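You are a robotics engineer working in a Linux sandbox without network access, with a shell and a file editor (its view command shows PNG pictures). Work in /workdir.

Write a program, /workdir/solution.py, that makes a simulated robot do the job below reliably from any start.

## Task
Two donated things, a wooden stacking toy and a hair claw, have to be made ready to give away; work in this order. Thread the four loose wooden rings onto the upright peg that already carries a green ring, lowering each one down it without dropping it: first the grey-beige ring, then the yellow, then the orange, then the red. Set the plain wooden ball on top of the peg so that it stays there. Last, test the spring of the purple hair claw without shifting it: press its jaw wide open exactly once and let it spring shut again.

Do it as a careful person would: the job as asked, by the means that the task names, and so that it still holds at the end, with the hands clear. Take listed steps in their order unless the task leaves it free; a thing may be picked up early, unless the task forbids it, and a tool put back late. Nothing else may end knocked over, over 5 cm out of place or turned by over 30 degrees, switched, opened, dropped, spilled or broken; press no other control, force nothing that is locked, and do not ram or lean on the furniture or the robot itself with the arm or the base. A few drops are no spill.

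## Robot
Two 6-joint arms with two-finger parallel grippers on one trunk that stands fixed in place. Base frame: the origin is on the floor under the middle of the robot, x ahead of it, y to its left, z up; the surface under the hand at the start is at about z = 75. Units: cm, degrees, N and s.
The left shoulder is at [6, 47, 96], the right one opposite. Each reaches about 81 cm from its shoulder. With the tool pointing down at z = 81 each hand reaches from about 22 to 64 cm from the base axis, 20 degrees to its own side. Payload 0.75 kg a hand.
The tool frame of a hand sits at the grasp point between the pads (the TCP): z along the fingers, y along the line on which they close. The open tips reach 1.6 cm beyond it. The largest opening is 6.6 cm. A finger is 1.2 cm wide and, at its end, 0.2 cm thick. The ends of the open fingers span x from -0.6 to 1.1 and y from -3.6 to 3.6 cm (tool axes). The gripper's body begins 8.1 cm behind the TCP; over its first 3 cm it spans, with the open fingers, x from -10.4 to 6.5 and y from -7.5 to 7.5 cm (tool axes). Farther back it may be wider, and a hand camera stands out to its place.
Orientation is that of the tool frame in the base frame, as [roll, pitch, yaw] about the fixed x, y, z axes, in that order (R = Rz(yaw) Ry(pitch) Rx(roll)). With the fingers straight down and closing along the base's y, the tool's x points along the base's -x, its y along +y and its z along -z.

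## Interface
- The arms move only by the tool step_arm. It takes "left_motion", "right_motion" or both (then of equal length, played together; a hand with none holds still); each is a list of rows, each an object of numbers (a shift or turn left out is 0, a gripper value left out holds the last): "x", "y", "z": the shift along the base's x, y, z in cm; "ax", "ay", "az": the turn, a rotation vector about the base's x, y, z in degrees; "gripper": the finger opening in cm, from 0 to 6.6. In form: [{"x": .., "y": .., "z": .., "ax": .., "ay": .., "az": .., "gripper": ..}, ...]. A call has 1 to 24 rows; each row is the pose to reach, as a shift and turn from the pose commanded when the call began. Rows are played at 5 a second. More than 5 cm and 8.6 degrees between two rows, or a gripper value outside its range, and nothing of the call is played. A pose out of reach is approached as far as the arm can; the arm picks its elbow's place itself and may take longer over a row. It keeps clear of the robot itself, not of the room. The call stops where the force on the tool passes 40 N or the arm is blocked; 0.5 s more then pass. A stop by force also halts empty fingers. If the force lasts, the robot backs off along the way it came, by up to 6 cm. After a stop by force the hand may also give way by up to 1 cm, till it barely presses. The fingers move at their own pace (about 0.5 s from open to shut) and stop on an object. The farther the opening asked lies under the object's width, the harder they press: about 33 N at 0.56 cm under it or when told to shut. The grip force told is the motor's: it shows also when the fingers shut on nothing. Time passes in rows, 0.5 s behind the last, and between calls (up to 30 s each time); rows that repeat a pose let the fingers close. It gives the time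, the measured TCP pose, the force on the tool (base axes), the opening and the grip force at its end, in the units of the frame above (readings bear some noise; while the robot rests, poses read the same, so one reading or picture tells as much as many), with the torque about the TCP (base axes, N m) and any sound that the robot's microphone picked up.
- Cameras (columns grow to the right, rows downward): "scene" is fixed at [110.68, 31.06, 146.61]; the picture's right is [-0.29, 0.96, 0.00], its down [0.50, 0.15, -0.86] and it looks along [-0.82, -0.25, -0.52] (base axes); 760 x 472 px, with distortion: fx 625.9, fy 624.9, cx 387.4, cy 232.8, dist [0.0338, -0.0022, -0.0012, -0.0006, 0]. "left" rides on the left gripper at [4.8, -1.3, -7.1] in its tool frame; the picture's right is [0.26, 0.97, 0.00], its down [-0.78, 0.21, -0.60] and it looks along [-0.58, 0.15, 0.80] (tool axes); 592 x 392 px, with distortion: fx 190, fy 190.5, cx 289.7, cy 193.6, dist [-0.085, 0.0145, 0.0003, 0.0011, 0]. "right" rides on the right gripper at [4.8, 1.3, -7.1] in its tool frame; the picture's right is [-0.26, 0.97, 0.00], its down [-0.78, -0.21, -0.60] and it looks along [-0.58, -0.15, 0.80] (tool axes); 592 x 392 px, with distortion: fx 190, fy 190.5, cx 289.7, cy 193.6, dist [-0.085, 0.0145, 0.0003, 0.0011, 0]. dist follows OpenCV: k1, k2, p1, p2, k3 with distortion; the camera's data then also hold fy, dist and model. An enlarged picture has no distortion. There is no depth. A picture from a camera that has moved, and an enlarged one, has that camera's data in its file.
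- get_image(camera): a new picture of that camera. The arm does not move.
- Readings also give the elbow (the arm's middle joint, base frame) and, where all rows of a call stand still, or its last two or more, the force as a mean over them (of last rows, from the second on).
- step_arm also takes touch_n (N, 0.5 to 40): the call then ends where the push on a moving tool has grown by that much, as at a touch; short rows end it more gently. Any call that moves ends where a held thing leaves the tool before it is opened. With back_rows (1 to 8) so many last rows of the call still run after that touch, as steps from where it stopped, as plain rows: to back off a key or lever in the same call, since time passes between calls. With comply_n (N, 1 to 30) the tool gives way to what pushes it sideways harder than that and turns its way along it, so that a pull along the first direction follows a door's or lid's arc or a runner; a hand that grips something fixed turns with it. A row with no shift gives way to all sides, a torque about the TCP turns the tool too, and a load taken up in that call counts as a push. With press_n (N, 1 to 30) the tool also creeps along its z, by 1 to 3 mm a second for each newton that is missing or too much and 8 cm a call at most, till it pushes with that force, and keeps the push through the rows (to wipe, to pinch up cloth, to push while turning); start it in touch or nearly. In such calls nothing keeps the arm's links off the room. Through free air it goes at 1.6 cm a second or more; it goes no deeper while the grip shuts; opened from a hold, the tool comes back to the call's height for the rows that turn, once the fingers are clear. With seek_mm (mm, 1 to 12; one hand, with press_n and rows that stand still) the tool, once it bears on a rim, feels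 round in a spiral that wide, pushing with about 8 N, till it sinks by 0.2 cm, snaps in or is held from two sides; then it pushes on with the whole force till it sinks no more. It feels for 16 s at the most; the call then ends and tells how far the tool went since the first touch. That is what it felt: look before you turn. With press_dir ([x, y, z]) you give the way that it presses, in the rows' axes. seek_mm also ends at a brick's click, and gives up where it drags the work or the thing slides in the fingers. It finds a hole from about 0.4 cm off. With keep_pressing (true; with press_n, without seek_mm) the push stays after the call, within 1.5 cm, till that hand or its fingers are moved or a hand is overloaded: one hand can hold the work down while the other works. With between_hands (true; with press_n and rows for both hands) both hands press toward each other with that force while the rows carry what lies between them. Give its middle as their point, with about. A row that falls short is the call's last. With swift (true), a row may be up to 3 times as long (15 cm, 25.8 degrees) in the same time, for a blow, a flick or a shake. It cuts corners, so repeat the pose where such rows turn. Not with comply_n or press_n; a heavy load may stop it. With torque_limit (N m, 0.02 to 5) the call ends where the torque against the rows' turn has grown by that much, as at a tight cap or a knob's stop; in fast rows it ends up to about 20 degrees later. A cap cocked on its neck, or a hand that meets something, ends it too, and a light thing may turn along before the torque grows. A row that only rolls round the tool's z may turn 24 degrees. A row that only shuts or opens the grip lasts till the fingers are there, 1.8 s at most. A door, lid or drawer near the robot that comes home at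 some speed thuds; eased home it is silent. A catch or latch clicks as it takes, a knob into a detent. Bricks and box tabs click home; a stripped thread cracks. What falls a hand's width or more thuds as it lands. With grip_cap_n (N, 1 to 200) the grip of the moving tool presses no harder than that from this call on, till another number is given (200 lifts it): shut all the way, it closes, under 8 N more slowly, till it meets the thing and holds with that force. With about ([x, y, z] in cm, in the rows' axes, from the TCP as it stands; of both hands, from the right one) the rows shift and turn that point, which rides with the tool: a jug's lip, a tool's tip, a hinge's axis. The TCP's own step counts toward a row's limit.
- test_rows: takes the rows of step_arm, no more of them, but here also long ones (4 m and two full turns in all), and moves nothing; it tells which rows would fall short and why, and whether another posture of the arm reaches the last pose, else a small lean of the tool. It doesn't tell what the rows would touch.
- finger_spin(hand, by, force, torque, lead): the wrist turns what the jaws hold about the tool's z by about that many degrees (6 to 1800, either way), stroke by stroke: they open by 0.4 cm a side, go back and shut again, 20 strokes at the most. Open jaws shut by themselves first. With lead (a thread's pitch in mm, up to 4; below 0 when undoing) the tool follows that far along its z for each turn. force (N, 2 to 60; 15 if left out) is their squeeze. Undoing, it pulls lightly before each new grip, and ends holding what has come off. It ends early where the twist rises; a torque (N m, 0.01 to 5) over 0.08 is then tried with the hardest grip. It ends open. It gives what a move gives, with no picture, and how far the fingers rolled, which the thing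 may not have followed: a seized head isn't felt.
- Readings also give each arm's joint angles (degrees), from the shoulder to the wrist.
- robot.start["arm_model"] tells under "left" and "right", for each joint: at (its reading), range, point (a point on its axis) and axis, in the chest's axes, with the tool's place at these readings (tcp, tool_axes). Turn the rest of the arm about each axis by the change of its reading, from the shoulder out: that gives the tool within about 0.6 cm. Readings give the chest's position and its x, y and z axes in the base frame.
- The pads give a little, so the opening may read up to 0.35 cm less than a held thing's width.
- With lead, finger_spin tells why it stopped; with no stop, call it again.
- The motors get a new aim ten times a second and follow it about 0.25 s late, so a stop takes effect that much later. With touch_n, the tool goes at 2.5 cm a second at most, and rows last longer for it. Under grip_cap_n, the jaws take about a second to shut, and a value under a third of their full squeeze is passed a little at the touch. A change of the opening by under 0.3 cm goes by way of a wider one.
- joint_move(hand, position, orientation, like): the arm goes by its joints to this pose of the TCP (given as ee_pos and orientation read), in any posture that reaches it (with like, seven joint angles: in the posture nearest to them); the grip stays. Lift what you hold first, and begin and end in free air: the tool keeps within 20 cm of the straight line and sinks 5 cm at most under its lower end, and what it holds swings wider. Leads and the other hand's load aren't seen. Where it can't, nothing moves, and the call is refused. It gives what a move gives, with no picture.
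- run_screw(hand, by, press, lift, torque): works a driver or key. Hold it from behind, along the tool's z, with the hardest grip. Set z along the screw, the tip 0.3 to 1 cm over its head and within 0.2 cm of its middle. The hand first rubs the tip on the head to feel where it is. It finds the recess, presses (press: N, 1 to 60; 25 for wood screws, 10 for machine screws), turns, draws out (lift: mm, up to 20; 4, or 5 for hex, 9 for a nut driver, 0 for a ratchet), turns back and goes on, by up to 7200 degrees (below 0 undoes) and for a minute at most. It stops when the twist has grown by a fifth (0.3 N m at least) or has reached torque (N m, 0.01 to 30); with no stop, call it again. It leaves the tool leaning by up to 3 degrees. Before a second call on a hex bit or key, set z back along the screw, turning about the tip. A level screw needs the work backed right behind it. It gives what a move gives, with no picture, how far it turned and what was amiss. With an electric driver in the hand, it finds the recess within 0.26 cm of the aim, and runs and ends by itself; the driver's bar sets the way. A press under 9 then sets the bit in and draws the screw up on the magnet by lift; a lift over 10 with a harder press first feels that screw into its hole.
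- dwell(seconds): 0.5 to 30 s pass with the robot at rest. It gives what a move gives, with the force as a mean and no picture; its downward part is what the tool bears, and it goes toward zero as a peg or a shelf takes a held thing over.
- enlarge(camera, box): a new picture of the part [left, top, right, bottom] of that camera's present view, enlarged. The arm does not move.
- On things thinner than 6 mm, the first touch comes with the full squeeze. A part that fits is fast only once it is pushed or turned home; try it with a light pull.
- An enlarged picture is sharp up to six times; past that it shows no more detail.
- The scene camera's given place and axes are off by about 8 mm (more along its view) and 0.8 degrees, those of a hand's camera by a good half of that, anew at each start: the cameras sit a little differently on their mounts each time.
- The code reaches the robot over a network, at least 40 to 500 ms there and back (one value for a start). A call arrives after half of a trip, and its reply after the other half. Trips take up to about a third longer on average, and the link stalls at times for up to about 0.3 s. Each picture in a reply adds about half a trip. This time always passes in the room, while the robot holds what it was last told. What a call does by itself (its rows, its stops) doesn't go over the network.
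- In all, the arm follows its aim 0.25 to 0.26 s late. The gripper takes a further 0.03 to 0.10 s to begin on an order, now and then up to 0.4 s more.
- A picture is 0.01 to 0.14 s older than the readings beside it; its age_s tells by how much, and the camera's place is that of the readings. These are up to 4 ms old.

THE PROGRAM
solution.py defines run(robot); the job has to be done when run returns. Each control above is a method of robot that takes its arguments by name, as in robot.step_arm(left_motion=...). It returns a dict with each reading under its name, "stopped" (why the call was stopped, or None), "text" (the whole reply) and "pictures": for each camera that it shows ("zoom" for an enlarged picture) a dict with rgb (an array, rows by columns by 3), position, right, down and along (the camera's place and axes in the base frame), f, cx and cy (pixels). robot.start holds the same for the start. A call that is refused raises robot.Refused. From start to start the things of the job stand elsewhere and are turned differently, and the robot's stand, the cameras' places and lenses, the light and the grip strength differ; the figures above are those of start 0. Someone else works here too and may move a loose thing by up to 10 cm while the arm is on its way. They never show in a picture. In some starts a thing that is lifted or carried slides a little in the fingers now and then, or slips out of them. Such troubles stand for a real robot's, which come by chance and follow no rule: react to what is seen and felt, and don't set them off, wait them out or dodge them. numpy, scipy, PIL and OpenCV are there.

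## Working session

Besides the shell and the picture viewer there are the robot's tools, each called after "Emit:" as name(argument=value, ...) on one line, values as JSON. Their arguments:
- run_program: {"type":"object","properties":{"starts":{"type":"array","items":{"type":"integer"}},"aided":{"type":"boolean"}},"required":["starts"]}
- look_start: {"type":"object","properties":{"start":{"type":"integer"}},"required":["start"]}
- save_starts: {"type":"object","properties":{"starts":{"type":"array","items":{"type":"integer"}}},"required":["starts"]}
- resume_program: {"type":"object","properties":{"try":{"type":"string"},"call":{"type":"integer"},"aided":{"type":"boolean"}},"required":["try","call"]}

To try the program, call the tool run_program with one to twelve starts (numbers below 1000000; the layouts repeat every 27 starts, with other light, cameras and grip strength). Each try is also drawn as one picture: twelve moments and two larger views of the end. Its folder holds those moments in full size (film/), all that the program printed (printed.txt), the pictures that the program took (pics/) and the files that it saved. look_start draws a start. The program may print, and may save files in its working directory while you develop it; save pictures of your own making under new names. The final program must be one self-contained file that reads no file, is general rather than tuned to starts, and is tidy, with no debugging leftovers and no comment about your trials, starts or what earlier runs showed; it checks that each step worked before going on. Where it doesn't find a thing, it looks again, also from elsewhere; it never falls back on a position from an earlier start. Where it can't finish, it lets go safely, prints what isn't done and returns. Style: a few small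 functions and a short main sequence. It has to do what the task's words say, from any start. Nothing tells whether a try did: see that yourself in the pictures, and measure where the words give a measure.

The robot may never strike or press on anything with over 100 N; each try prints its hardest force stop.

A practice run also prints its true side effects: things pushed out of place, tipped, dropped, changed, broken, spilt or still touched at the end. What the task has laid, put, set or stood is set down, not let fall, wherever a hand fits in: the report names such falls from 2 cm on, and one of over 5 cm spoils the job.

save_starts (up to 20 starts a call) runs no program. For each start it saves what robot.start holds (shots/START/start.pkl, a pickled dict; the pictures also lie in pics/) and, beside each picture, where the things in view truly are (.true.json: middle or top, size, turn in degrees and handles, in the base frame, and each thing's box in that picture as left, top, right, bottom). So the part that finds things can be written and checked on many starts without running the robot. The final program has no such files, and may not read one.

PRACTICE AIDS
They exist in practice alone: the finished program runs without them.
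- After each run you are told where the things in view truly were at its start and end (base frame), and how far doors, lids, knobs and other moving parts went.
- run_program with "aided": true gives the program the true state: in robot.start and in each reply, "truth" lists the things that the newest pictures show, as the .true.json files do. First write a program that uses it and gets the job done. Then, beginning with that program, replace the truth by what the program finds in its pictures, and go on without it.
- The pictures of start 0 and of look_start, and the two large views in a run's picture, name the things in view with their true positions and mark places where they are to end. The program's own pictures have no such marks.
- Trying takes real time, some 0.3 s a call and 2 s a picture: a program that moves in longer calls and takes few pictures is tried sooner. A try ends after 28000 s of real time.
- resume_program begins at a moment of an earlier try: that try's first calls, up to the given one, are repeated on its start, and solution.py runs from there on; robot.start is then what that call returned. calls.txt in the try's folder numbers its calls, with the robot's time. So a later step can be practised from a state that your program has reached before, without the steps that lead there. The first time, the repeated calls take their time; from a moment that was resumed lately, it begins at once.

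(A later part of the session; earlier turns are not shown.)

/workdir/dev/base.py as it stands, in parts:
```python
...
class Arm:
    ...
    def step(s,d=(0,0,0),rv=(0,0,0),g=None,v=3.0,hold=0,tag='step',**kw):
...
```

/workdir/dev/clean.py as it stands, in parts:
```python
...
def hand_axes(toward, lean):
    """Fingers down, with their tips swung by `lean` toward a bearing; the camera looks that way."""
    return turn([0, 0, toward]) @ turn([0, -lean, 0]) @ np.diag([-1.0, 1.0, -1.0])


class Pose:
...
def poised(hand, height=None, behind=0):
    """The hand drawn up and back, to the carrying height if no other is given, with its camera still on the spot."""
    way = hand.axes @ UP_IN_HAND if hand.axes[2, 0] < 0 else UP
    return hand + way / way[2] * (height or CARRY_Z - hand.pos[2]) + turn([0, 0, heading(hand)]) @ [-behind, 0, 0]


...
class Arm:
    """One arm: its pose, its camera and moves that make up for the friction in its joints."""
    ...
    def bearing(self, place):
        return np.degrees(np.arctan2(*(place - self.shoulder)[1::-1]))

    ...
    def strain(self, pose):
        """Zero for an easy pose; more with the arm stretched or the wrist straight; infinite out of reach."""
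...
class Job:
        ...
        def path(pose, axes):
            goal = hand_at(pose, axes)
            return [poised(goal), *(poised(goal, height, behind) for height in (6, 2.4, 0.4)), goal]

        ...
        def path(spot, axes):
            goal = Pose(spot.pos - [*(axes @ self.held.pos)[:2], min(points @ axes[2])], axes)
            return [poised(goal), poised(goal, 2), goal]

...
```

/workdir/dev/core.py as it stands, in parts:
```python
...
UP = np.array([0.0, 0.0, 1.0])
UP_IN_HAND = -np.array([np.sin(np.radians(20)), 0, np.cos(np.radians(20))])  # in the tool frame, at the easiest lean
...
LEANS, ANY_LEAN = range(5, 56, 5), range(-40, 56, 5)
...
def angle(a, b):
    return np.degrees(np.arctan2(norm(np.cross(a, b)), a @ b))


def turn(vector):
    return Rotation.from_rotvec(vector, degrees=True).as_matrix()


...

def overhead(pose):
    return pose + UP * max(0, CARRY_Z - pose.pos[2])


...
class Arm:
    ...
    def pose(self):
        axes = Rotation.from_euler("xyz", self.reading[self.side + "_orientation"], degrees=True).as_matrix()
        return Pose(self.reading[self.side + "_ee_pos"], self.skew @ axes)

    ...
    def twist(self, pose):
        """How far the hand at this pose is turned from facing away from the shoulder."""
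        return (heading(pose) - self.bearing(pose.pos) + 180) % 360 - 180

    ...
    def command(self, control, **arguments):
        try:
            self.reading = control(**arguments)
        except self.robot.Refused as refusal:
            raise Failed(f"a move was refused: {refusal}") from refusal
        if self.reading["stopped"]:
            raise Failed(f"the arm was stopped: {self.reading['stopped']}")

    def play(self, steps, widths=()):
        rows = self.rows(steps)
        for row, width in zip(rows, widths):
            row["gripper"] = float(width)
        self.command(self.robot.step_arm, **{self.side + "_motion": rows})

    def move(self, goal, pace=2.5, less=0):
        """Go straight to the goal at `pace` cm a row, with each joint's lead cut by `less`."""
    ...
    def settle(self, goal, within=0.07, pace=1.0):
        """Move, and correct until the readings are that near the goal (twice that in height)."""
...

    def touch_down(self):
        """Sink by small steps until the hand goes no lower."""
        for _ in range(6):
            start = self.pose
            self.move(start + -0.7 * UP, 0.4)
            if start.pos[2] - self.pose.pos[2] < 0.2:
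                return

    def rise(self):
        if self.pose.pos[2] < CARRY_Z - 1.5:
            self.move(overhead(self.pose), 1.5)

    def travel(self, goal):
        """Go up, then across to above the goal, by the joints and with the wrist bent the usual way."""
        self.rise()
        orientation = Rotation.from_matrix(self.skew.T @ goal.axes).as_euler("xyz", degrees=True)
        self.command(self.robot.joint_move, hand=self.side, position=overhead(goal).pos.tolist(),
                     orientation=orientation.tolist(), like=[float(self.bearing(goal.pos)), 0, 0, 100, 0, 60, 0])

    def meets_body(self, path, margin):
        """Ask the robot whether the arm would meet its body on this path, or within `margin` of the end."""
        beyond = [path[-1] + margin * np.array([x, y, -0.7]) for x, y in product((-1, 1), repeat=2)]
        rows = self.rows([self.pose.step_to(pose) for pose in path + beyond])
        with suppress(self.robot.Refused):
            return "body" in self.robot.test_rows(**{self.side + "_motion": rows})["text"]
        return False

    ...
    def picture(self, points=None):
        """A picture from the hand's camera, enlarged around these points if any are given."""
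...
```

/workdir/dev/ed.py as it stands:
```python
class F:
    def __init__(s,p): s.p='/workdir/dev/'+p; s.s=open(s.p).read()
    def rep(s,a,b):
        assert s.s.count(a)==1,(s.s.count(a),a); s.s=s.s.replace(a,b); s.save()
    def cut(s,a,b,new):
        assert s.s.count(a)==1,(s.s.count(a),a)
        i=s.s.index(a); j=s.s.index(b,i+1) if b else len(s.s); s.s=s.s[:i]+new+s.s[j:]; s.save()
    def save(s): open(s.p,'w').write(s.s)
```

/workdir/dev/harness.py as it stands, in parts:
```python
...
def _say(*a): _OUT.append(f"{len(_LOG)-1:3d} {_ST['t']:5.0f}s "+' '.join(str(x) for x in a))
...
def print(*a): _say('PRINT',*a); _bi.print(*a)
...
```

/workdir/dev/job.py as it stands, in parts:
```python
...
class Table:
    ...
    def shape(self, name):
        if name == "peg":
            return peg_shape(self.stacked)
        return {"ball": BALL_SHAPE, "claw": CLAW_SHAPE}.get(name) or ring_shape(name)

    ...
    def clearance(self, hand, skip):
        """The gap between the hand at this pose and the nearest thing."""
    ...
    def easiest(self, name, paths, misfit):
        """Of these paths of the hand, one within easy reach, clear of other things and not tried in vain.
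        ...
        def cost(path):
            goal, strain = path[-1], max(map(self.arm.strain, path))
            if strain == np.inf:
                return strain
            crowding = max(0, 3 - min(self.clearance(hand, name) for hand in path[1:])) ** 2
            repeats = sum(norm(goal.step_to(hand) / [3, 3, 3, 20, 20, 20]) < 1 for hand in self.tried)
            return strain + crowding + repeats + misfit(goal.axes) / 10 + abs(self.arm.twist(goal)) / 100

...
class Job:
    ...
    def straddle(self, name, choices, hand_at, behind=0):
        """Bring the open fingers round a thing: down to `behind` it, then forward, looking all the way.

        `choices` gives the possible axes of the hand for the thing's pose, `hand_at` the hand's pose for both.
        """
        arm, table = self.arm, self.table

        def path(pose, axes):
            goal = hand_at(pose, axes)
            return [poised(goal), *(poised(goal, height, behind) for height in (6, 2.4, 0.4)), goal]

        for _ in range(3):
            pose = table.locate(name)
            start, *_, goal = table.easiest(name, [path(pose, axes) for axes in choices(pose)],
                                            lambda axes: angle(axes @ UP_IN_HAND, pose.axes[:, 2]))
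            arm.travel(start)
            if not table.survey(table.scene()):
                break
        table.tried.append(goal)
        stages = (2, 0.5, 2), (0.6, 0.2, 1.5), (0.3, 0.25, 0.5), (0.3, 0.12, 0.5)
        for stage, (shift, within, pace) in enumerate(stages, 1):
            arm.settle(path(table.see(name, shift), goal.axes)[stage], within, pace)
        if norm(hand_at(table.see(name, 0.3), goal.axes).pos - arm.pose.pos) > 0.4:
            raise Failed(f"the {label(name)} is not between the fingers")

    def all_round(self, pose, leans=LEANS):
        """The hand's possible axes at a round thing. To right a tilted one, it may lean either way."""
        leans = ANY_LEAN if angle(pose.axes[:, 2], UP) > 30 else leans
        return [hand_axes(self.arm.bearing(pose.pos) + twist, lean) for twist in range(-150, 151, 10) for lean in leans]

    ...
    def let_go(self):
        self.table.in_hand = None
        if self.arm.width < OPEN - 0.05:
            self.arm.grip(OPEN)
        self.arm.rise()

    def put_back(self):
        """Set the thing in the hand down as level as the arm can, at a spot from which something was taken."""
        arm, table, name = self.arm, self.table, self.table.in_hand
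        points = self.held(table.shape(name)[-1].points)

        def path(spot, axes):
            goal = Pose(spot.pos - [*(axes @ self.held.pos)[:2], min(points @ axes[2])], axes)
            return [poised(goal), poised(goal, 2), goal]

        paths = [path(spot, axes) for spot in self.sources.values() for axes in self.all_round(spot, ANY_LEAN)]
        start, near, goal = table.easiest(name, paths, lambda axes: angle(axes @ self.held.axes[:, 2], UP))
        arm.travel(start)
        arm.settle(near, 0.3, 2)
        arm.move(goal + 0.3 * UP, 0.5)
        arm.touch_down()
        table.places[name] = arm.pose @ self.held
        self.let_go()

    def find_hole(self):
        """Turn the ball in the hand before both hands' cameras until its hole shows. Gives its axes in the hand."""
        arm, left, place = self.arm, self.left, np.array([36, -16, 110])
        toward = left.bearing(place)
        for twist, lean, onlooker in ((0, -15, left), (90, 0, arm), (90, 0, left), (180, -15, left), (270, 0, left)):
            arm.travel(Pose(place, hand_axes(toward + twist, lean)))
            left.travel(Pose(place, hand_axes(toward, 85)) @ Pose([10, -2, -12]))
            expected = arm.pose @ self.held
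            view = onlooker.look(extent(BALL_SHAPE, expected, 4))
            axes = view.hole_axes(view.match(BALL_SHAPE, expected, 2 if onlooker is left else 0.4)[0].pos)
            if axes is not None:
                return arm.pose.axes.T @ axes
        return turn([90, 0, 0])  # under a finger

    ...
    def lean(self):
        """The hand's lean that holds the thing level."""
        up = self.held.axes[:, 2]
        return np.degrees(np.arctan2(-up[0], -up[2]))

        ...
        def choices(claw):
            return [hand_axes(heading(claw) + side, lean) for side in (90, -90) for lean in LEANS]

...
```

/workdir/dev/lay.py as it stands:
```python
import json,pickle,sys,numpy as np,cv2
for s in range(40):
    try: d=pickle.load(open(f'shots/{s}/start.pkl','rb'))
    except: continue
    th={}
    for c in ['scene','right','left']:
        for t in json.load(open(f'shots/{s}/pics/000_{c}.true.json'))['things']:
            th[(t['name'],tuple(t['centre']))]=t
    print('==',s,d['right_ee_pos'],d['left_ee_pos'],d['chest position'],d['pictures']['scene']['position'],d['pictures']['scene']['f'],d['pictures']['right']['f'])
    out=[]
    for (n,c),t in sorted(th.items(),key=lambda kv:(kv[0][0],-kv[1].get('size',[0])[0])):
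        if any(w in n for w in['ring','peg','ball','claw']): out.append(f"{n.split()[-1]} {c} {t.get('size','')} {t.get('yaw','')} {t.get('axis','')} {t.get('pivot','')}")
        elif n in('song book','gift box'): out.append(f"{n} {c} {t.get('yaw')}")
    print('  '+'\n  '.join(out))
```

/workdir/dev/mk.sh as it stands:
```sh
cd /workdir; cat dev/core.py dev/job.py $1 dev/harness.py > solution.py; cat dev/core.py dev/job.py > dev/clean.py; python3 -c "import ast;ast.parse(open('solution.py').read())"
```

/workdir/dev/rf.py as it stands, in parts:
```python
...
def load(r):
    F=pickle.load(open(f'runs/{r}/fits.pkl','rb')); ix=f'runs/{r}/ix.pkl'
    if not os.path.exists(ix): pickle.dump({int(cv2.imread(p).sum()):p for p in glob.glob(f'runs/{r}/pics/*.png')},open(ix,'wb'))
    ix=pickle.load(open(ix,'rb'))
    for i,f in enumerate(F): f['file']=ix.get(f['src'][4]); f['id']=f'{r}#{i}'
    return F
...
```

Emit:
run_program(starts=[44,45,46,47], aided=true)

```text
start 44: the program ran to its end; ended at 347 s after 206 calls; force stops 0; side effects: none; picture: runs/036_start44/film.png
truly, at the start (base frame, cm): stacking ring middle [61.4, -14.6, 75.9], turned -137.0 degrees; stacking peg middle [44.8, -22.6, 81.3], turned 159.0 degrees; stacking ring middle [47.0, -13.0, 75.9], turned -90.0 degrees; stacking ring middle [43.1, -32.2, 75.9], turned 102.0 degrees; stacking ring middle [30.8, -16.5, 75.9], turned -52.0 degrees; wooden ball middle [46.4, -1.6, 77.2], turned -168.0 degrees; hair claw jaw middle [40.8, 0.0, 76.7], turned to -0.0 degrees (shut 0.0, open 60.0); stacking ring middle [44.8, -22.6, 77.7], turned 159.0 degrees; gift box lid middle [59.9, 27.0, 83.9], turned -88.0 degrees; packing card middle [52.0, 59.0, 75.0], turned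 -90.0 degrees; ink pad middle [64.0, 55.0, 75.8], turned -90.0 degrees
truly, at the end (base frame, cm): stacking ring middle [44.4, -22.9, 79.6], turned -175.0 degrees; stacking peg middle [44.6, -22.8, 81.3], turned 158.0 degrees; stacking ring middle [44.5, -22.9, 81.4], turned -107.0 degrees; stacking ring middle [44.6, -22.9, 83.3], turned 55.0 degrees; stacking ring middle [44.4, -22.9, 85.1], turned -9.0 degrees; wooden ball middle [46.2, -6.3, 77.2], turned -180.0 degrees; hair claw jaw middle [40.8, 0.0, 76.7], turned to -0.0 degrees (shut 0.0, open 60.0); stacking ring middle [44.6, -22.8, 77.7], turned 158.0 degrees; song book middle [61.1, -33.0, 75.6], turned -102.0 degrees; hair claw middle [38.4, 0.0, 77.2], turned -90.0 degrees; gift box lid middle [59.9, 27.0, 83.9], turned -88.0 degrees; packing card middle [52.0, 59.0, 75.0], turned -90.0 degrees; nail polish bottle cap middle [58.1, -56.7, 79.5], turned -90.0 degrees; nail polish bottle cap middle [62.3, -55.5, 79.5], turned -90.0 degrees; nail polish bottle middle [58.1, -56.7, 78.6], turned -90.0 degrees; ink pad middle [64.0, 55.0, 75.8], turned -90.0 degrees
truly, parts that move: hair claw jaw turns from 0 (shut) to 60 (open) degrees: -0 at the start, -0 to -0 on the way, -0 at the end; rear wheels turns from 0 (shut) to 360 (open) degrees: -0 at the start, -0 to -0 on the way, -0 at the end; front wheels turns from 0 (shut) to 360 (open) degrees: -0 at the start, -0 to -0 on the way, -0 at the end
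Trying again: a move was refused: it found no way there; nothing moved.
Trying again: the ball's hole did not face down.
     ~~~~~~~^^^^^^
TypeError: _hap2.<locals>.<lambda>() missing 1 required positional argument: 'l'

start 45: the program ran to its end; ended at 1224 s after 813 calls; force stops 1, the hardest at 40 N; side effects: none; picture: runs/036_start45/film.png
truly, at the start (base frame, cm): stacking ring middle [52.5, -16.0, 75.9], turned -122.0 degrees; stacking peg middle [37.0, -23.1, 81.3], turned -91.0 degrees; stacking ring middle [41.1, -8.4, 75.9], turned 163.0 degrees; stacking ring middle [34.7, -33.4, 75.9], turned -129.0 degrees; stacking ring middle [23.8, -19.4, 75.9], turned 114.0 degrees; wooden ball middle [63.5, -9.1, 77.2], turned -3.0 degrees; hair claw jaw middle [35.8, 0.0, 76.7], turned to -0.0 degrees (shut 0.0, open 60.0); gift box lid middle [54.9, 27.0, 83.9], turned -88.0 degrees; stacking ring middle [37.0, -23.1, 77.7], turned -91.0 degrees; packing card middle [47.0, 59.0, 75.0], turned -90.0 degrees; nail polish bottle cap middle [53.1, -56.7, 79.5], turned -90.0 degrees; ink pad middle [59.0, 55.0, 75.8], turned -90.0 degrees; nail polish bottle cap middle [52.5, -59.7, 79.5], turned -90.0 degrees; nail polish bottle cap middle [50.1, -61.8, 79.5], turned -90.0 degrees; nail polish bottle cap middle [57.3, -55.5, 79.5], turned -90.0 degrees; nail polish bottle cap middle [47.7, -63.9, 79.5], turned -90.0 degrees
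truly, at the end (base frame, cm): stacking ring middle [36.9, -23.2, 79.6], turned -99.0 degrees; stacking peg middle [37.0, -23.1, 81.3], turned -91.0 degrees; stacking ring middle [36.9, -23.1, 81.4], turned 92.0 degrees; stacking ring middle [37.0, -23.2, 83.3], turned 169.0 degrees; stacking ring middle [36.8, -23.0, 85.1], turned 3.0 degrees; wooden ball middle [50.4, -16.3, 77.1], turned 11.0 degrees; hair claw jaw middle [35.8, 0.0, 76.7], turned to -0.0 degrees (shut 0.0, open 60.0); stacking ring middle [36.9, -23.1, 77.7], turned -91.0 degrees; song book middle [56.1, -33.0, 75.6], turned -102.0 degrees; hair claw middle [33.4, 0.0, 77.2], turned -90.0 degrees; gift box lid middle [54.9, 27.0, 83.9], turned -88.0 degrees; teddy bear middle [76.0, -32.4, 76.8]; wooden lorry middle [82.6, -11.4, 77.7], turned -70.0 degrees; rear wheels middle [81.6, -8.6, 76.3], turned to -0.0 degrees (shut 0.0, open 360.0); packing card middle [47.0, 59.0, 75.0], turned -90.0 degrees; front wheels middle [83.6, -14.2, 76.3], turned to -0.0 degrees (shut 0.0, open 360.0)
truly, parts that move: hair claw jaw turns from 0 (shut) to 60 (open) degrees: -0 at the start, -0 to -0 on the way, -0 at the end; kitchen scale tare button slides from 0 (shut) to 2 (open) mm: -0 at the start, -0 to -0 on the way, -0 at the end; rear wheels turns from 0 (shut) to 360 (open) degrees: -0 at the start, -0 to -0 on the way, -0 at the end; front wheels turns from 0 (shut) to 360 (open) degrees: -0 at the start, -0 to -0 on the way, -0 at the end
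Trying again: the orange ring is not where it was.
Trying again: the ball's hole did not face down.
Trying again: the ball's hole did not face down.
Trying again: the ball's hole did not face down.
Trying again: the hand is held back.
Trying again: the ball's hole did not face down.
Trying again: a move was refused: it found no way there; nothing moved.
Trying again: a move was refused: it found no way there; nothing moved.
Trying again: a move was refused: it found no way there; nothing moved.
Trying again: a move was refused: it found no way there; nothing moved.
Trying again: a move was refused: it found no way there; nothing moved.
Trying again: a move was refused: it found no way there; nothing moved.
Trying again: a move was refused: it found no way there; nothing moved.
Trying again: the arm was stopped: stopped in row 4 (right hand): the force on the tool passed its limit at 40 N (the readings are from after the stop); the commanded pose is now the measured one.
Trying again: the ball's hole did not face down.
Trying again: the ball's hole did not face down.
Trying again: the ball's hole did not face down.
Trying again: the ball's hole did not face down.
Trying again: the ball's hole did not face down.
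Not done: putting the ball on the peg, testing the claw (the ball's hole did not face down).

start 46: the program ran to its end; ended at 687 s after 371 calls; force stops 1, the hardest at 43 N; side effects: none; picture: runs/036_start46/film.png
truly, at the start (base frame, cm): stacking ring middle [62.4, -16.8, 75.9], turned 86.0 degrees; stacking peg middle [42.2, -25.1, 81.3], turned 93.0 degrees; stacking ring middle [46.4, -14.9, 75.9], turned 177.0 degrees; stacking ring middle [36.7, -36.4, 75.9], turned 171.0 degrees; stacking ring middle [33.1, -20.4, 75.9], turned 70.0 degrees; wooden ball middle [53.1, 3.0, 77.2], turned 55.0 degrees; hair claw jaw middle [40.8, 0.0, 76.7], turned to -0.0 degrees (shut 0.0, open 60.0); hair claw middle [38.4, 0.0, 77.2], turned -90.0 degrees; stacking ring middle [42.2, -25.1, 77.7], turned 93.0 degrees
truly, at the end (base frame, cm): stacking ring middle [41.9, -25.2, 79.6], turned 50.0 degrees; stacking peg middle [42.0, -25.1, 81.3], turned 93.0 degrees; stacking ring middle [41.8, -25.2, 81.4], turned 173.0 degrees; stacking ring middle [41.9, -25.1, 83.3], turned 115.0 degrees; stacking ring middle [41.9, -25.2, 85.1], turned 116.0 degrees; wooden ball middle [42.1, -25.1, 88.3], turned 119.0 degrees; hair claw jaw middle [40.9, 0.0, 76.7], turned to -0.0 degrees (shut 0.0, open 60.0); hair claw middle [38.4, 0.0, 77.2], turned -90.0 degrees; stacking ring middle [42.0, -25.1, 77.7], turned 93.0 degrees; gift box lid middle [59.9, 27.0, 83.9], turned -88.0 degrees; packing card middle [52.0, 59.0, 75.0], turned -90.0 degrees; gift box middle [59.9, 27.0, 79.8], turned -88.0 degrees; rubber stamp middle [62.0, 65.0, 78.9], turned -90.0 degrees; song book middle [61.1, -33.0, 75.6], turned -102.0 degrees
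truly, parts that move: hair claw jaw turns from 0 (shut) to 60 (open) degrees: -0 at the start, -0 to 60 on the way, -0 at the end; rear wheels turns from 0 (shut) to 360 (open) degrees: -0 at the start, -0 to -0 on the way, -0 at the end; front wheels turns from 0 (shut) to 360 (open) degrees: -0 at the start, -0 to -0 on the way, -0 at the end
Trying again: the grey-beige ring is not where it was.
Trying again: the arm was stopped: stopped in row 4 (right hand): the force on the tool passed its limit at 43 N (the readings are from after the stop); the commanded pose is now the measured one.
Trying again: the ball sits askew in the hand.
Trying again: the ball sits askew in the hand.
Trying again: the ball sits askew in the hand.

start 47: the program ran to its end; ended at 639 s after 386 calls; force stops 1, the hardest at 40 N; side effects: none; picture: runs/036_start47/film.png
truly, at the start (base frame, cm): stacking ring middle [53.4, -17.3, 75.9], turned -99.0 degrees; stacking peg middle [34.4, -25.3, 81.3], turned 171.0 degrees; stacking ring middle [39.2, -8.5, 75.9], turned -116.0 degrees; stacking ring middle [34.0, -37.5, 75.9], turned 105.0 degrees; stacking ring middle [25.1, -29.4, 75.9], turned -81.0 degrees; wooden ball middle [49.7, 0.1, 77.2], turned 152.0 degrees; hair claw jaw middle [30.8, 0.0, 76.7], turned to -0.0 degrees (shut 0.0, open 60.0); gift box lid middle [49.9, 27.0, 83.9], turned -88.0 degrees; packing card middle [42.0, 59.0, 75.0], turned -90.0 degrees; ink pad middle [54.0, 55.0, 75.8], turned -90.0 degrees; rubber stamp middle [52.0, 65.0, 78.9], turned -90.0 degrees; gift box middle [49.9, 27.0, 79.8], turned -88.0 degrees; kitchen scale tare button middle [63.4, 51.5, 76.9], slid to -0.0 (shut 0.0, open 0.2); nail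 polish bottle cap middle [48.1, -56.7, 79.5], turned -90.0 degrees; nail polish bottle cap middle [45.1, -61.8, 79.5], turned -90.0 degrees; nail polish bottle cap middle [47.5, -59.7, 79.5], turned -90.0 degrees
truly, at the end (base frame, cm): stacking ring middle [34.3, -25.3, 79.6], turned -72.0 degrees; stacking peg middle [34.4, -25.3, 81.3], turned 171.0 degrees; stacking ring middle [34.4, -25.4, 81.4], turned -88.0 degrees; stacking ring middle [34.3, -25.4, 83.3], turned 35.0 degrees; stacking ring middle [34.4, -25.4, 85.1], turned 145.0 degrees; wooden ball middle [34.3, -25.4, 88.3], turned -78.0 degrees; hair claw jaw middle [30.8, 0.0, 76.7], turned to -0.0 degrees (shut 0.0, open 60.0); hair claw middle [28.4, 0.0, 77.2], turned -90.0 degrees; stacking ring middle [34.4, -25.3, 77.7], turned 171.0 degrees; gift box lid middle [49.9, 27.0, 83.9], turned -88.0 degrees; packing card middle [42.0, 59.0, 75.0], turned -90.0 degrees; ink pad middle [54.0, 55.0, 75.8], turned -90.0 degrees; gift box middle [49.9, 27.0, 79.8], turned -88.0 degrees; rubber stamp middle [52.0, 65.0, 78.9], turned -90.0 degrees; kitchen scale tare button middle [63.4, 51.5, 76.9], slid to -0.0 (shut 0.0, open 0.2); song book middle [51.1, -33.0, 75.6], turned -102.0 degrees
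truly, parts that move: hair claw jaw turns from 0 (shut) to 60 (open) degrees: -0 at the start, -0 to 60 on the way, -0 at the end; kitchen scale tare button slides from 0 (shut) to 2 (open) mm: -0 at the start, -0 to -0 on the way, -0 at the end; rear wheels turns from 0 (shut) to 360 (open) degrees: -0 at the start, -0 to -0 on the way, -0 at the end; front wheels turns from 0 (shut) to 360 (open) degrees: -0 at the start, -0 to -0 on the way, -0 at the end
Trying again: the arm was stopped: stopped in row 4 (right hand): the force on the tool passed its limit at 40 N (the readings are from after the stop); the commanded pose is now the measured one.
Trying again: the ball sits askew in the hand.
Trying again: the ball sits askew in the hand.
Trying again: the ball sits askew in the hand.
```

```bash
cd /workdir && for s in 44 45 46 47; do echo == $s; sed -n '/> pick ball/,$p' runs/036_start$s/out.txt | grep -E 'TILT|PRINT|HOLE|< pick|Trace|TEST|!! [^N]' | grep -v 'view False' | sed -E 's/ +/ /g' | cut -c1-100; done
```

```text
== 44
186 312s < pick None at [45.59 -1.93 96.16] lean 25 w 4.48
189 317s HOLE shade 0.31 view 24 tilt 39 true 38
189 317s HOLE off by 5 in hand [ 0.41 -0.09 0.91]
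191 322s PRINT Trying again: a move was refused: it found no way there; nothing moved.
194 326s HOLE shade 0.31 view 24 tilt 39 true 38
194 326s HOLE off by 42 in hand [ 0.4 -0.09 0.91]
203 345s TILT after 0 [46.2, -6.3, 77.2]
203 345s PRINT Trying again: the ball's hole did not face down.
205 347s Traceback (most recent call last):
== 45
194 333s < pick None at [ 60.18 -12.28 96.08] lean 34 w 4.4
197 339s HOLE shade 0.34 view 16 tilt 48 true 48
197 339s HOLE off by 1 in hand [0.56 0.01 0.83]
207 360s TILT after 180 [51.2, -12.3, 77.2]
207 360s TEST begins
229 395s < pick None at [ 51.98 -12.07 96.03] lean 19 w 4.24
235 405s HOLE shade 0.52 view 54 tilt 157 true 159
235 405s HOLE off by 178 in hand [-0.36 0.03 -0.93]
246 428s TILT before 123 [25.1, -18.9, 77.2] [-3.3, -4.2, 11.9] lean -39 twist 20
249 435s TILT after 122 [24.5, -18.8, 77.2]
249 435s PRINT Trying again: the ball's hole did not face down.
307 465s < pick None at [ 24.03 -18.39 96. ] lean 1 w 4.46
322 487s HOLE off by 90 in hand [-0. 1. -0.]
332 512s TILT before 114 [52.7, -15.8, 77.3] [6.8, 3.4, 4.0] lean 16 twist 0
335 518s TILT after 151 [53.9, -13.4, 77.2]
335 518s PRINT Trying again: the ball's hole did not face down.
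353 547s < pick None at [ 54.68 -13.22 95.51] lean 19 w 4.44
365 563s HOLE shade 0.5 view 73 tilt 123 true 122
365 563s HOLE off by 153 in hand [-0.57 -0.36 -0.74]
384 586s TILT before 105 [24.8, -19.3, 77.2] [1.6, 2.7, 10.6] lean -35 twist 10
387 592s TILT after 151 [24.0, -22.3, 77.2]
387 592s PRINT Trying again: the ball's hole did not face down.
448 622s PRINT Trying again: the hand is held back.
466 653s < pick None at [ 24.22 -21.72 96.08] lean 20 w 4.38
472 664s HOLE shade 0.57 view 25 tilt 171 true 173
472 664s HOLE off by 152 in hand [ 0.13 0.11 -0.98]
481 687s TILT before 122 [51.8, -15.1, 77.2] [0.6, 0.0, 3.1] lean 56 twist 50
484 693s TILT after 122 [51.5, -15.0, 77.2]
484 693s PRINT Trying again: the ball's hole did not face down.
497 715s < pick None at [ 50.92 -14.74 95.83] lean 40 w 4.3
497 715s PRINT Trying again: a move was refused: it found no way there; nothing moved.
497 715s PRINT Trying again: a move was refused: it found no way there; nothing moved.
497 715s PRINT Trying again: a move was refused: it found no way there; nothing moved.
497 715s PRINT Trying again: a move was refused: it found no way there; nothing moved.
497 715s PRINT Trying again: a move was refused: it found no way there; nothing moved.
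497 715s PRINT Trying again: a move was refused: it found no way there; nothing moved.
497 715s PRINT Trying again: a move was refused: it found no way there; nothing moved.
508 741s !! stopped in row 4 (right hand): the force on the tool passed its limit at 40 N (the readi
508 741s PRINT Trying again: the arm was stopped: stopped in row 4 (right hand): the force on the to
519 766s TILT before 135 [24.8, -19.3, 77.3] [-1.6, 0.1, 15.8] lean -40 twist 19
522 773s TILT after 122 [24.3, -19.4, 77.2]
542 804s < pick None at [ 24.69 -18.92 96.12] lean 20 w 4.52
557 825s HOLE off by 90 in hand [-0. 1. -0.]
566 849s TILT before 119 [52.7, -15.9, 77.3] [-18.5, -11.6, 3.4] lean 16 twist 10
569 855s TILT after 122 [52.4, -16.1, 77.2]
569 855s PRINT Trying again: the ball's hole did not face down.
587 888s < pick None at [ 53.9 -16.6 95.58] lean 40 w 4.35
590 893s HOLE shade 0.32 view 37 tilt 94 true 96
590 893s HOLE off by 120 in hand [0.98 0.11 0.17]
599 917s TILT before 26 [52.2, -15.2, 77.5] [3.1, -0.5, 2.2] lean 56 twist 50
602 923s TILT after 180 [52.2, -9.1, 77.2]
602 923s PRINT Trying again: the ball's hole did not face down.
622 958s < pick None at [52.93 -8.66 95.91] lean 20 w 4.27
628 968s HOLE shade 0.53 view 54 tilt 156 true 158
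628 968s HOLE off by 178 in hand [-0.37 0.03 -0.93]
639 993s TILT before 123 [25.1, -18.9, 77.2] [-7.0, -11.5, 8.9] lean -39 twist 20
642 999s TILT after 122 [24.5, -18.8, 77.2]
642 999s PRINT Trying again: the ball's hole did not face down.
722 1040s < pick None at [ 27.47 -19.91 96.2 ] lean 10 w 4.49
728 1049s HOLE shade 0.52 view 48 tilt 122 true 125
728 1049s HOLE off by 120 in hand [ 0.16 0.83 -0.54]
737 1073s TILT before 100 [52.1, -15.2, 77.3] [0.1, -2.1, 5.7] lean 56 twist 50
740 1079s TILT after 94 [51.7, -14.9, 77.2]
740 1079s PRINT Trying again: the ball's hole did not face down.
755 1108s < pick None at [ 54.15 -14.24 96.95] lean 15 w 4.49
758 1113s HOLE shade 0.24 view 63 tilt 125 true 122
758 1113s HOLE off by 96 in hand [ 0.91 -0.2 -0.35]
767 1141s TILT before 59 [51.8, -15.2, 77.2] [-1.7, 0.0, 5.0] lean 56 twist 50
770 1147s TILT after 60 [52.1, -15.1, 77.1]
770 1147s PRINT Trying again: the ball's hole did not face down.
792 1191s < pick None at [40.94 -7.07 95.97] lean 55 w 4.39
795 1196s HOLE shade 0.46 view 47 tilt 46 true 44
795 1196s HOLE off by 59 in hand [ 0.09 -0.64 0.76]
803 1218s TILT before 36 [51.9, -15.5, 77.5] [-10.8, -6.7, 7.8] lean 16 twist 0
806 1224s TILT after 60 [50.4, -16.3, 77.1]
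806 1224s PRINT Not done: putting the ball on the peg, testing the claw (the ball's hole did not fac
== 46
191 352s < pick None at [49.68 -2.57 96.02] lean 40 w 4.45
194 358s HOLE shade 0.37 view 8 tilt 54 true 53
194 358s HOLE off by 2 in hand [ 0.64 -0.03 0.77]
204 380s TILT after 0 [50.1, -4.5, 77.2]
204 380s TEST begins
219 403s < pick None at [49.93 -5.79 95.83] lean 24 w 4.41
222 409s HOLE shade 0.32 view 21 tilt 39 true 39
222 409s HOLE off by 2 in hand [ 0.42 -0.03 0.91]
233 432s TILT after 60 [50.2, -4.5, 77.1]
233 432s TEST begins
250 459s < pick None at [50.07 -5.71 96.55] lean 25 w 4.41
259 470s HOLE shade 0.33 view 35 tilt 41 true 42
259 470s HOLE off by 59 in hand [-0.35 0.58 0.73]
269 494s !! stopped in row 4 (right hand): the force on the tool passed its limit at 43 N (the readi
269 494s PRINT Trying again: the arm was stopped: stopped in row 4 (right hand): the force on the to
279 510s HOLE shade 0.41 view 48 tilt 36 true 36
279 510s HOLE off by 15 in hand [-0.49 0.36 0.79]
280 514s PRINT Trying again: the ball sits askew in the hand.
289 526s HOLE shade 0.41 view 48 tilt 36 true 37
289 526s HOLE off by 16 in hand [-0.5 0.35 0.79]
290 531s PRINT Trying again: the ball sits askew in the hand.
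299 543s HOLE shade 0.43 view 45 tilt 37 true 37
299 543s HOLE off by 13 in hand [-0.48 0.4 0.78]
300 547s PRINT Trying again: the ball sits askew in the hand.
308 564s TILT before 23 [36.8, -36.0, 77.5] [-15.7, -0.9, 13.1] lean -25 twist -69
311 570s TILT after 0 [37.7, -35.7, 77.2]
330 606s < pick None at [ 35.98 -42.89 96.63] lean 46 w 4.28
333 613s HOLE shade 0.37 view 6 tilt 55 true 54
333 613s HOLE off by 5 in hand [ 0.66 -0.05 0.75]
== 47
197 300s < pick None at [47.85 -1.75 96.18] lean 30 w 4.31
200 305s HOLE shade 0.32 view 19 tilt 43 true 43
200 305s HOLE off by 4 in hand [ 0.48 -0.08 0.88]
210 327s TILT after 0 [45.1, -3.6, 77.2]
210 327s TEST begins
231 359s < pick None at [45.68 -2.83 95.54] lean 19 w 4.4
234 364s HOLE shade 0.3 view 25 tilt 36 true 34
234 364s HOLE off by 5 in hand [ 0.37 -0.08 0.93]
244 385s TILT after 59 [44.2, -3.3, 77.1]
244 385s TEST begins
263 415s < pick None at [44.91 -2.56 96.27] lean 20 w 4.27
272 427s HOLE shade 0.29 view 54 tilt 37 true 40
272 427s HOLE off by 57 in hand [-0.52 0.37 0.77]
283 452s !! stopped in row 4 (right hand): the force on the tool passed its limit at 40 N (the readi
283 452s PRINT Trying again: the arm was stopped: stopped in row 4 (right hand): the force on the to
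293 467s HOLE shade 0.32 view 64 tilt 27 true 30
293 467s HOLE off by 17 in hand [-0.49 0.1 0.87]
294 472s PRINT Trying again: the ball sits askew in the hand.
303 483s HOLE shade 0.31 view 64 tilt 27 true 30
303 483s HOLE off by 17 in hand [-0.49 0.09 0.87]
304 487s PRINT Trying again: the ball sits askew in the hand.
313 499s HOLE shade 0.33 view 64 tilt 27 true 29
313 499s HOLE off by 17 in hand [-0.49 0.09 0.87]
314 503s PRINT Trying again: the ball sits askew in the hand.
323 521s TILT before 8 [34.3, -37.4, 77.4] [-13.2, -3.1, 19.6] lean -35 twist -29
326 528s TILT after 0 [34.2, -37.1, 77.2]
342 558s < pick None at [ 33.22 -43.83 95.95] lean 40 w 4.47
345 564s HOLE shade 0.36 view 7 tilt 57 true 54
345 564s HOLE off by 4 in hand [ 0.68 -0.05 0.73]
```

```bash
cd /workdir && python3 - <<'E'
import pickle,numpy as np
np.set_printoptions(precision=1,suppress=True,linewidth=200)
def show(s,cs):
    L=pickle.load(open(f'/workdir/runs/036_start{s}/log.pkl','rb'))
    for c in cs:
        n,k,r=L[c]; print(s,c,n,k.get('hand',''),r.get('right_ee_pos'),r.get('right_joint angles'),r.get('right_wrist_force'), r.get('left_joint angles') if k.get('hand')=='left' else '')
show(44,[186,187,188,190,191,192]); show(45,[486,487,496,497,498,499,500,505,506,507,508,509]); show(46,range(261,271)); show(47,range(274,285))
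E
sed -n '/^497/p' runs/036_start45/out.txt | head -8 | cut -c1-200;  sed -n '/^191/p' runs/036_start44/out.txt | cut -c1-400
```

```text
44 186 step_arm  [45.59, -1.93, 96.16] [52.0, 37.1, 0.0, 56.3, -11.0, 65.9, 23.4] [13.9, 17.2, 4.6] 
44 187 joint_move right [36.34, -15.67, 108.43] [40.1, 16.4, 0.0, 64.3, 13.0, 100.2, 103.3] [17.0, 15.0, 9.5] 
44 188 joint_move left [36.32, -15.76, 108.38] [40.0, 16.3, 0.0, 64.6, 13.1, 100.1, 103.3] [14.7, 12.0, 7.2] [67.5, 17.8, 0.0, 114.1, 5.4, -36.3, -4.0]
44 190 joint_move left [36.3, -15.79, 108.4] [40.0, 16.2, 0.0, 64.8, 13.1, 100.1, 103.3] [11.1, 9.9, 5.1] [2.0, -5.6, 0.0, 95.2, 0.1, 92.6, 1.7]
44 191 test_rows  None None None 
44 192 joint_move right [36.3, -15.8, 108.41] [40.0, 16.1, 0.0, 64.8, 13.1, 100.0, 103.3] [9.5, 9.2, 3.8] 
45 486 joint_move right [52.16, -15.7, 95.65] [46.2, 40.2, 0.0, 56.0, -36.1, 82.7, -89.0] [-19.0, -20.9, -3.3] 
45 487 enlarge  None None None 
45 496 step_arm  [50.55, -15.08, 76.78] [48.1, 53.5, 0.0, 69.3, -42.1, 62.5, -69.5] [-4.5, -5.8, 0.8] 
45 497 step_arm  [50.92, -14.74, 95.83] [48.1, 39.6, 0.0, 57.0, -36.7, 83.3, -87.1] [16.1, 18.3, 2.0] 
45 498 test_rows  None None None 
45 499 joint_move right [24.49, -18.23, 95.03] [60.6, 25.8, 0.0, 83.6, -6.1, 109.7, -14.1] [10.4, 16.5, -2.2] 
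45 500 step_arm  [23.84, -18.53, 80.51] [61.0, 36.8, 0.0, 94.7, -5.3, 84.5, -11.2] [4.3, 6.5, 0.6] 
45 505 step_arm  [24.35, -18.33, 76.8] [60.7, 43.0, 0.0, 92.1, -5.7, 82.2, -11.1] [-3.0, -5.6, 5.5] 
45 506 step_arm  [24.57, -18.21, 76.59] [60.7, 43.4, 0.0, 91.6, -6.1, 82.0, -11.0] [-7.6, -15.0, 13.1] 
45 507 step_arm  [24.67, -18.05, 76.12] [60.7, 44.0, 0.0, 91.3, -6.1, 81.3, -10.6] [-3.4, -5.3, 17.4] 
45 508 step_arm  [24.66, -18.05, 76.14] [60.7, 44.0, 0.0, 91.3, -6.1, 81.4, -10.5] [-1.0, -3.2, 1.5] 
45 509 test_rows  None None None 
46 261 test_rows  None None None 
46 262 joint_move right [37.14, -36.41, 95.4] [7.3, 9.6, 0.0, 102.8, 19.3, 87.5, 53.0] [15.1, 3.3, -0.8] 
46 263 step_arm  [36.89, -36.5, 80.32] [6.8, 24.0, 0.0, 115.1, 23.2, 59.6, 42.6] [7.7, 1.0, 0.7] 
46 264 step_arm  [37.03, -36.45, 79.71] [7.1, 25.7, 0.0, 113.8, 22.5, 60.3, 42.7] [-3.7, -0.7, 1.4] 
46 265 step_arm  [37.06, -36.4, 78.09] [6.9, 28.3, 0.0, 113.7, 23.4, 58.3, 41.4] [-5.6, -0.9, 4.3] 
46 266 step_arm  [37.3, -36.32, 77.84] [7.0, 28.6, 0.0, 113.7, 23.8, 57.4, 41.0] [-11.3, -2.3, 11.4] 
46 267 step_arm  [37.26, -36.27, 77.23] [7.1, 29.6, 0.0, 113.6, 24.1, 56.7, 40.7] [-7.6, -1.2, 14.7] 
46 268 step_arm  [37.37, -36.24, 77.01] [7.1, 29.9, 0.0, 113.6, 24.3, 56.2, 40.0] [-11.0, -4.1, 25.2] 
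46 269 step_arm  [37.4, -36.22, 76.99] [7.1, 29.9, 0.0, 113.6, 24.4, 56.1, 39.5] [0.5, -0.6, 3.8] 
46 270 step_arm  [37.78, -36.23, 96.09] [7.2, 8.8, 0.0, 102.1, 19.7, 86.8, 52.9] [3.6, 1.4, -2.8] 
47 274 test_rows  None None None 
47 275 joint_move right [34.77, -37.58, 95.38] [10.7, 15.7, 0.0, 97.7, 11.6, 101.7, 19.7] [18.0, 3.3, -1.9] 
47 276 step_arm  [34.37, -37.83, 80.21] [10.1, 29.7, 0.0, 108.5, 12.1, 74.5, 14.3] [2.2, -0.5, 1.4] 
47 277 step_arm  [34.54, -37.59, 79.39] [10.6, 31.8, 0.0, 107.2, 12.1, 74.7, 14.3] [-7.2, -2.4, 0.6] 
47 278 step_arm  [34.83, -37.55, 77.92] [10.6, 34.2, 0.0, 106.5, 12.1, 73.0, 14.3] [-11.1, -2.5, 2.1] 
47 279 step_arm  [34.86, -37.54, 77.54] [10.6, 34.7, 0.0, 106.4, 12.1, 72.5, 14.1] [-14.4, -3.4, 11.8] 
47 280 step_arm  [35.1, -37.43, 76.94] [10.5, 35.7, 0.0, 105.9, 12.4, 71.7, 13.8] [4.5, -0.6, 13.0] 
47 281 step_arm  [35.17, -37.23, 76.65] [10.5, 36.1, 0.0, 105.9, 13.1, 71.1, 13.3] [-1.4, -0.1, 19.7] 
47 282 step_arm  [35.13, -37.17, 76.36] [10.7, 36.5, 0.0, 105.9, 13.1, 70.6, 13.4] [-3.4, -1.9, 25.4] 
47 283 step_arm  [35.11, -37.16, 76.39] [10.7, 36.5, 0.0, 105.9, 13.1, 70.7, 13.4] [-5.7, 0.9, 2.4] 
47 284 step_arm  [35.32, -37.09, 95.89] [10.8, 15.0, 0.0, 96.9, 12.6, 101.1, 20.2] [3.8, 0.0, -3.7] 
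497   715s     mv [ 0.    0.   19.72] miss [ 0.37  0.34 -0.67] F [16.1, 18.3, 2.0] w 4.3
497   715s < pick None at [ 50.92 -14.74  95.83] lean 40 w 4.3
497   715s PRINT Trying again: a move was refused: it found no way there; nothing moved.
497   715s PRINT Trying again: a move was refused: it found no way there; nothing moved.
497   715s PRINT Trying again: a move was refused: it found no way there; nothing moved.
497   715s PRINT Trying again: a move was refused: it found no way there; nothing moved.
497   715s PRINT Trying again: a move was refused: it found no way there; nothing moved.
497   715s PRINT Trying again: a move was refused: it found no way there; nothing moved.
191   322s !! None ['right hand would fall short: row 1, 2, 3, 4, 5, 6, 7 (row 1: joint 6 at its end (1 is at the shoulder); short by 8.7 cm and 63.0 degrees; another posture of the arm reaches the last pose)']
191   322s PRINT Trying again: a move was refused: it found no way there; nothing moved.
```

```bash
cd /workdir && python3 - <<'E'
import sys; sys.path.insert(0,'dev')
import pickle,types
from clean import *
s=pickle.load(open('shots/0/start.pkl','rb')); arm=Arm(types.SimpleNamespace(start=s),'right')
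print('r  '+' '.join(f'{t:8d}' for t in range(0,151,15)))
for r in (28,34,40,46,50,54,58,62,66):
    p=np.array([6+r*.8,-47+r*.6,77.8]); row=[]
    for t in range(0,151,15):
        ok=[l for l in range(-55,66,5) if max(arm.strain(h) for g in [Pose(p,hand_axes(arm.bearing(p)+t,l))] for h in (g,poised(g)))<np.inf]
        row.append(f'{min(ok):4d}/{max(ok):3d}' if ok else '       -')
    print(r,' '.join(row))
E
python3 dev/lay.py 2>/dev/null | head -30
```

```text
r         0       15       30       45       60       75       90      105      120      135      150
28  -55/ 10  -55/ 10  -55/ 30  -55/ 35  -55/ 35  -55/ 40  -55/ 40  -55/ 40  -55/ 30  -55/ 20  -30/  0
34  -45/ 10  -45/ 15  -50/ 35  -55/ 40  -55/ 45  -55/ 50  -55/ 60  -55/ 55  -55/ 50  -55/ 25  -35/  5
40  -35/ 15  -35/ 20  -40/ 40  -50/ 50  -55/ 60  -55/ 65  -55/ 65  -55/ 55  -55/ 45  -55/ 35  -40/  5
46  -25/ 20  -25/ 25  -30/ 45  -35/ 60  -55/ 65  -55/ 65  -55/ 60  -55/ 45  -55/ 35  -55/ 30  -45/ 10
50  -15/ 25  -15/ 25  -20/ 50  -25/ 65  -35/ 65  -55/ 65  -55/ 55  -55/ 35  -55/ 25  -55/ 20  -50/ 15
54   -5/ 25   -5/ 30   -5/ 50   -5/ 65  -10/ 65  -20/ 65  -55/ 35  -55/ 20  -55/ 15  -55/ 10  -50/ 10
58   15/ 30   15/ 35   15/ 55   15/ 65   20/ 65   25/ 55        -  -55/-25  -55/-15  -55/  5  -55/  5
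62   20/ 35   20/ 50   20/ 60   25/ 65   30/ 65        -        -        -  -55/-35  -55/-25  -55/-20
66   25/ 40   25/ 55   30/ 65   35/ 65        -        -        -        -        -  -55/-45  -55/-35
== 0 [30.54, -40.75, 108.86] [39.62, 47.07, 108.36] [0.0, 0.01, 96.01] [110.68  31.06 146.61] 625.9 190.0
  gift box (54.9, 22.0, 79.8) -88.0
  jaw (35.8, -5.0, 76.7)   [0.0, -1.0, 0.0] [34.6, -5.0, 78.1]
  song book (56.1, -38.0, 75.6) -102.0
  peg (39.0, -28.0, 81.3) [7.2, 7.2, 12.6] -90.0  
  ring (39.0, -28.0, 77.7) [6.8, 6.5, 1.8] -90.0  
  ring (53.7, -21.6, 75.9) [6.4, 6.1, 1.8] -84.0  
  ring (43.4, -19.8, 75.9) [5.8, 5.5, 1.8] -9.0  
  ring (39.0, -39.1, 75.9) [5.4, 5.1, 1.8] 85.0  
  ring (29.3, -25.8, 75.9) [4.9, 4.7, 1.8] -129.0  
  ball (50.8, -2.4, 77.2) [4.6, 4.6, 4.5] -67.0  
== 1 [32.22, -37.92, 109.04] [39.65, 46.93, 108.61] [0.01, -0.01, 96.0] [ 92.   -48.47 141.21] 494.1 190.0
  gift box (49.9, 27.0, 79.8) -88.0
  jaw (30.8, 0.0, 76.7)   [0.0, -1.0, 0.0] [29.6, 0.0, 78.1]
  peg (34.0, -23.0, 81.3) [7.2, 7.2, 12.6] -90.0  
  ring (34.0, -23.0, 77.7) [6.8, 6.5, 1.8] -90.0  
  ring (58.2, -15.8, 75.9) [6.4, 6.1, 1.8] -144.0  
  ring (37.0, -13.0, 75.9) [5.8, 5.5, 1.8] -90.0  
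  ring (27.7, -32.1, 75.9) [5.4, 5.1, 1.8] 46.0  
  ring (24.3, -22.6, 75.9) [4.9, 4.7, 1.8] 22.0  
  ball (52.3, -2.1, 77.2) [4.6, 4.6, 4.5] 76.0  
== 2 [41.42, -35.11, 109.07] [39.64, 47.06, 108.6] [-0.0, -0.01, 96.01] [ 90.89 -51.3  142.48] 545.5 190.0
  gift box (54.9, 27.0, 79.8) -88.0
  jaw (35.8, 0.0, 76.7)   [0.0, -1.0, 0.0] [34.6, 0.0, 78.1]
  song book (56.1, -33.0, 75.6) -102.0
  peg (39.0, -23.0, 81.3) [7.2, 7.2, 12.6] -90.0  
  ring (39.0, -23.0, 77.7) [6.8, 6.5, 1.8] -90.0  
  ring (52.7, -18.2, 75.9) [6.4, 6.1, 1.8] -160.0  
  ring (42.0, -13.0, 75.9) [5.8, 5.5, 1.8] -90.0  
  ring (38.0, -32.8, 75.9) [5.4, 5.1, 1.8] 19.0  
```

```bash
cd /workdir/dev && python3 - <<'E'
from ed import F
j=F('job.py'); c=F('core.py')
c.cut('    def touch_down(self):','    def rise(self):','''    def touch_down(self):
        self.play(np.zeros((10, 6)), press_n=2, press_dir=[0, 0, -1])

''')
c.rep('def play(self, steps, widths=()):','def play(self, steps, widths=(), **options):')
c.rep('self.command(self.robot.step_arm, **{self.side + "_motion": rows})','self.command(self.robot.step_arm, **{self.side + "_motion": rows}, **options)')
c.cut('    def travel(self, goal):','    def meets_body','''    def swing(self, goal):
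        """Go to the goal by the joints, with the wrist bent the usual way."""
        orientation = Rotation.from_matrix(self.skew.T @ goal.axes).as_euler("xyz", degrees=True)
        self.command(self.robot.joint_move, hand=self.side, position=goal.pos.tolist(),
                     orientation=orientation.tolist(), like=[float(self.bearing(goal.pos)), 0, 0, 100, 0, 60, 0])

    def travel(self, goal):
        """Go up, then across to above the goal; where there is no direct way, by way of an easy pose."""
        self.rise()
        try:
            self.swing(overhead(goal))
        except Failed:
            toward = self.bearing(goal.pos)
            self.swing(Pose(self.shoulder + turn([0, 0, toward]) @ [42, 0, 6], hand_axes(toward, 10)))
            self.swing(overhead(goal))

''')
j.cut('    def put_back(self):','    def find_hole','''    def put_back(self):
        """Set the thing in the hand down as level as the arm can, at a spot from which something was taken."""
        arm, table, name = self.arm, self.table, self.table.in_hand
        points = self.held(table.shape(name)[-1].points)

        def tilt(axes):
            return angle(axes @ self.held.axes[:, 2], UP)

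        def path(spot, axes):
            goal = Pose(spot.pos - [*(axes @ self.held.pos)[:2], min(points @ axes[2]) - 0.3], axes)
            regrasp = Pose(goal.pos, turn(180 * UP) @ axes @ turn(180 * UP)) if tilt(axes) > 20 else goal
            return [poised(goal), regrasp, goal]

        paths = [path(spot, axes) for spot in self.sources.values() for axes in self.all_round(spot, ANY_LEAN)]
        start, _, goal = table.easiest(name, paths, lambda axes: 3 * tilt(axes))
        arm.travel(start)
        arm.settle(poised(goal, 2), 0.3, 2)
        arm.move(goal, 0.5)
        arm.touch_down()
        table.places[name], table.tried = arm.pose @ self.held, []
        self.let_go()

''')
j.rep('''            start, *_, goal = table.easiest(name, [path(pose, axes) for axes in choices(pose)],
                                            lambda axes: angle(axes @ UP_IN_HAND, pose.axes[:, 2]))
''','''            weight = 3 if is_tilted(pose) else 1
            start, *_, goal = table.easiest(name, [path(pose, axes) for axes in choices(pose)],
                                            lambda axes: weight * angle(axes @ UP_IN_HAND, pose.axes[:, 2]))
''')
j.rep('ANY_LEAN if angle(pose.axes[:, 2], UP) > 30 else leans','ANY_LEAN if is_tilted(pose) else leans')
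c.rep('''def overhead(pose):''','''def is_tilted(pose):
    return angle(pose.axes[:, 2], UP) > 30


def overhead(pose):''')
j.rep('''            crowding = max(0, 3 - min(self.clearance(hand, name) for hand in path[1:])) ** 2
''','''            gap = min(self.clearance(hand, name) for hand in path[1:])
            crowding = max(0, 3 - gap) ** 2 + 50 * max(0, 0.7 - gap)
''')
E
cat > x_tilt.py <<'E'

# dev only: let the ball roll before the real attempt
_stack=Job.stack; _once=[]; _persist=persist
def persist(step,*a):
    if a==('ball',):
        self=step.__self__; arm=self.arm; rng=np.random.default_rng(int(self.table.lens['f']*10)); hap=self.heading_at_peg
        class Done(Exception): pass
        def stop(): raise Done
        for k in range(2):
            self.heading_at_peg=stop
            with suppress(Done): _persist(step,*a)
            if not k: spot=self.sources['ball'].pos*.4+.3*self.sources['yellow'].pos+.3*self.sources['grey-beige'].pos
            l=self.lean(); ax=hand_axes(arm.bearing(spot)+rng.uniform(30,70)*rng.choice([-1,1]),l+(-1 if l>26 else 1)*rng.uniform(27,31))
            g=Pose(spot+2.7*UP-ax@self.held.pos,ax); arm.travel(poised(g)); arm.move(poised(g,2)); arm.move(g,.5); self.let_go()
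            self.table.tried=[]; self.table.places['ball']=Pose(spot+2.2*UP); arm.picture(); _say('TEST begins',_ST['truth'].get('ball',{}).get('tilt'))
        self.heading_at_peg=hap
    return _persist(step,*a)
_td=Arm.touch_down
def _td2(self):
    z=self.pose.pos[2]; _td(self); self.picture(); t=_ST['truth'].get('ball',{}); _say('TILT before',t.get('tilt'),t.get('centre'),'Fz',self.reading['right_wrist_force'][2],'dz',round(self.pose.pos[2]-z,2),'lean',round(-np.degrees(np.arcsin(self.pose.axes[2,0]))),'twist',round(self.twist(self.pose)))
Arm.touch_down=_td2
_pb=Job.put_back
def _pb2(self):
    _pb(self); self.arm.picture(); t=_ST['truth'].get('ball',{}); _say('TILT after',t.get('tilt'))
Job.put_back=_pb2
E
cd .. && sh dev/mk.sh dev/x_tilt.py; cat > dev/bo.sh <<'E'
for d in runs/$1*; do echo == $d; sed -n '/> pick ball/,$p' $d/out.txt | grep -E 'TILT|PRINT|HOLE off|< pick|Trace|TEST|!! [^N]' | grep -v 'did not face' | sed -E 's/ +/ /g; s/None at \[.*\]//' | cut -c1-100; done
E
```

```text
(no output)
```

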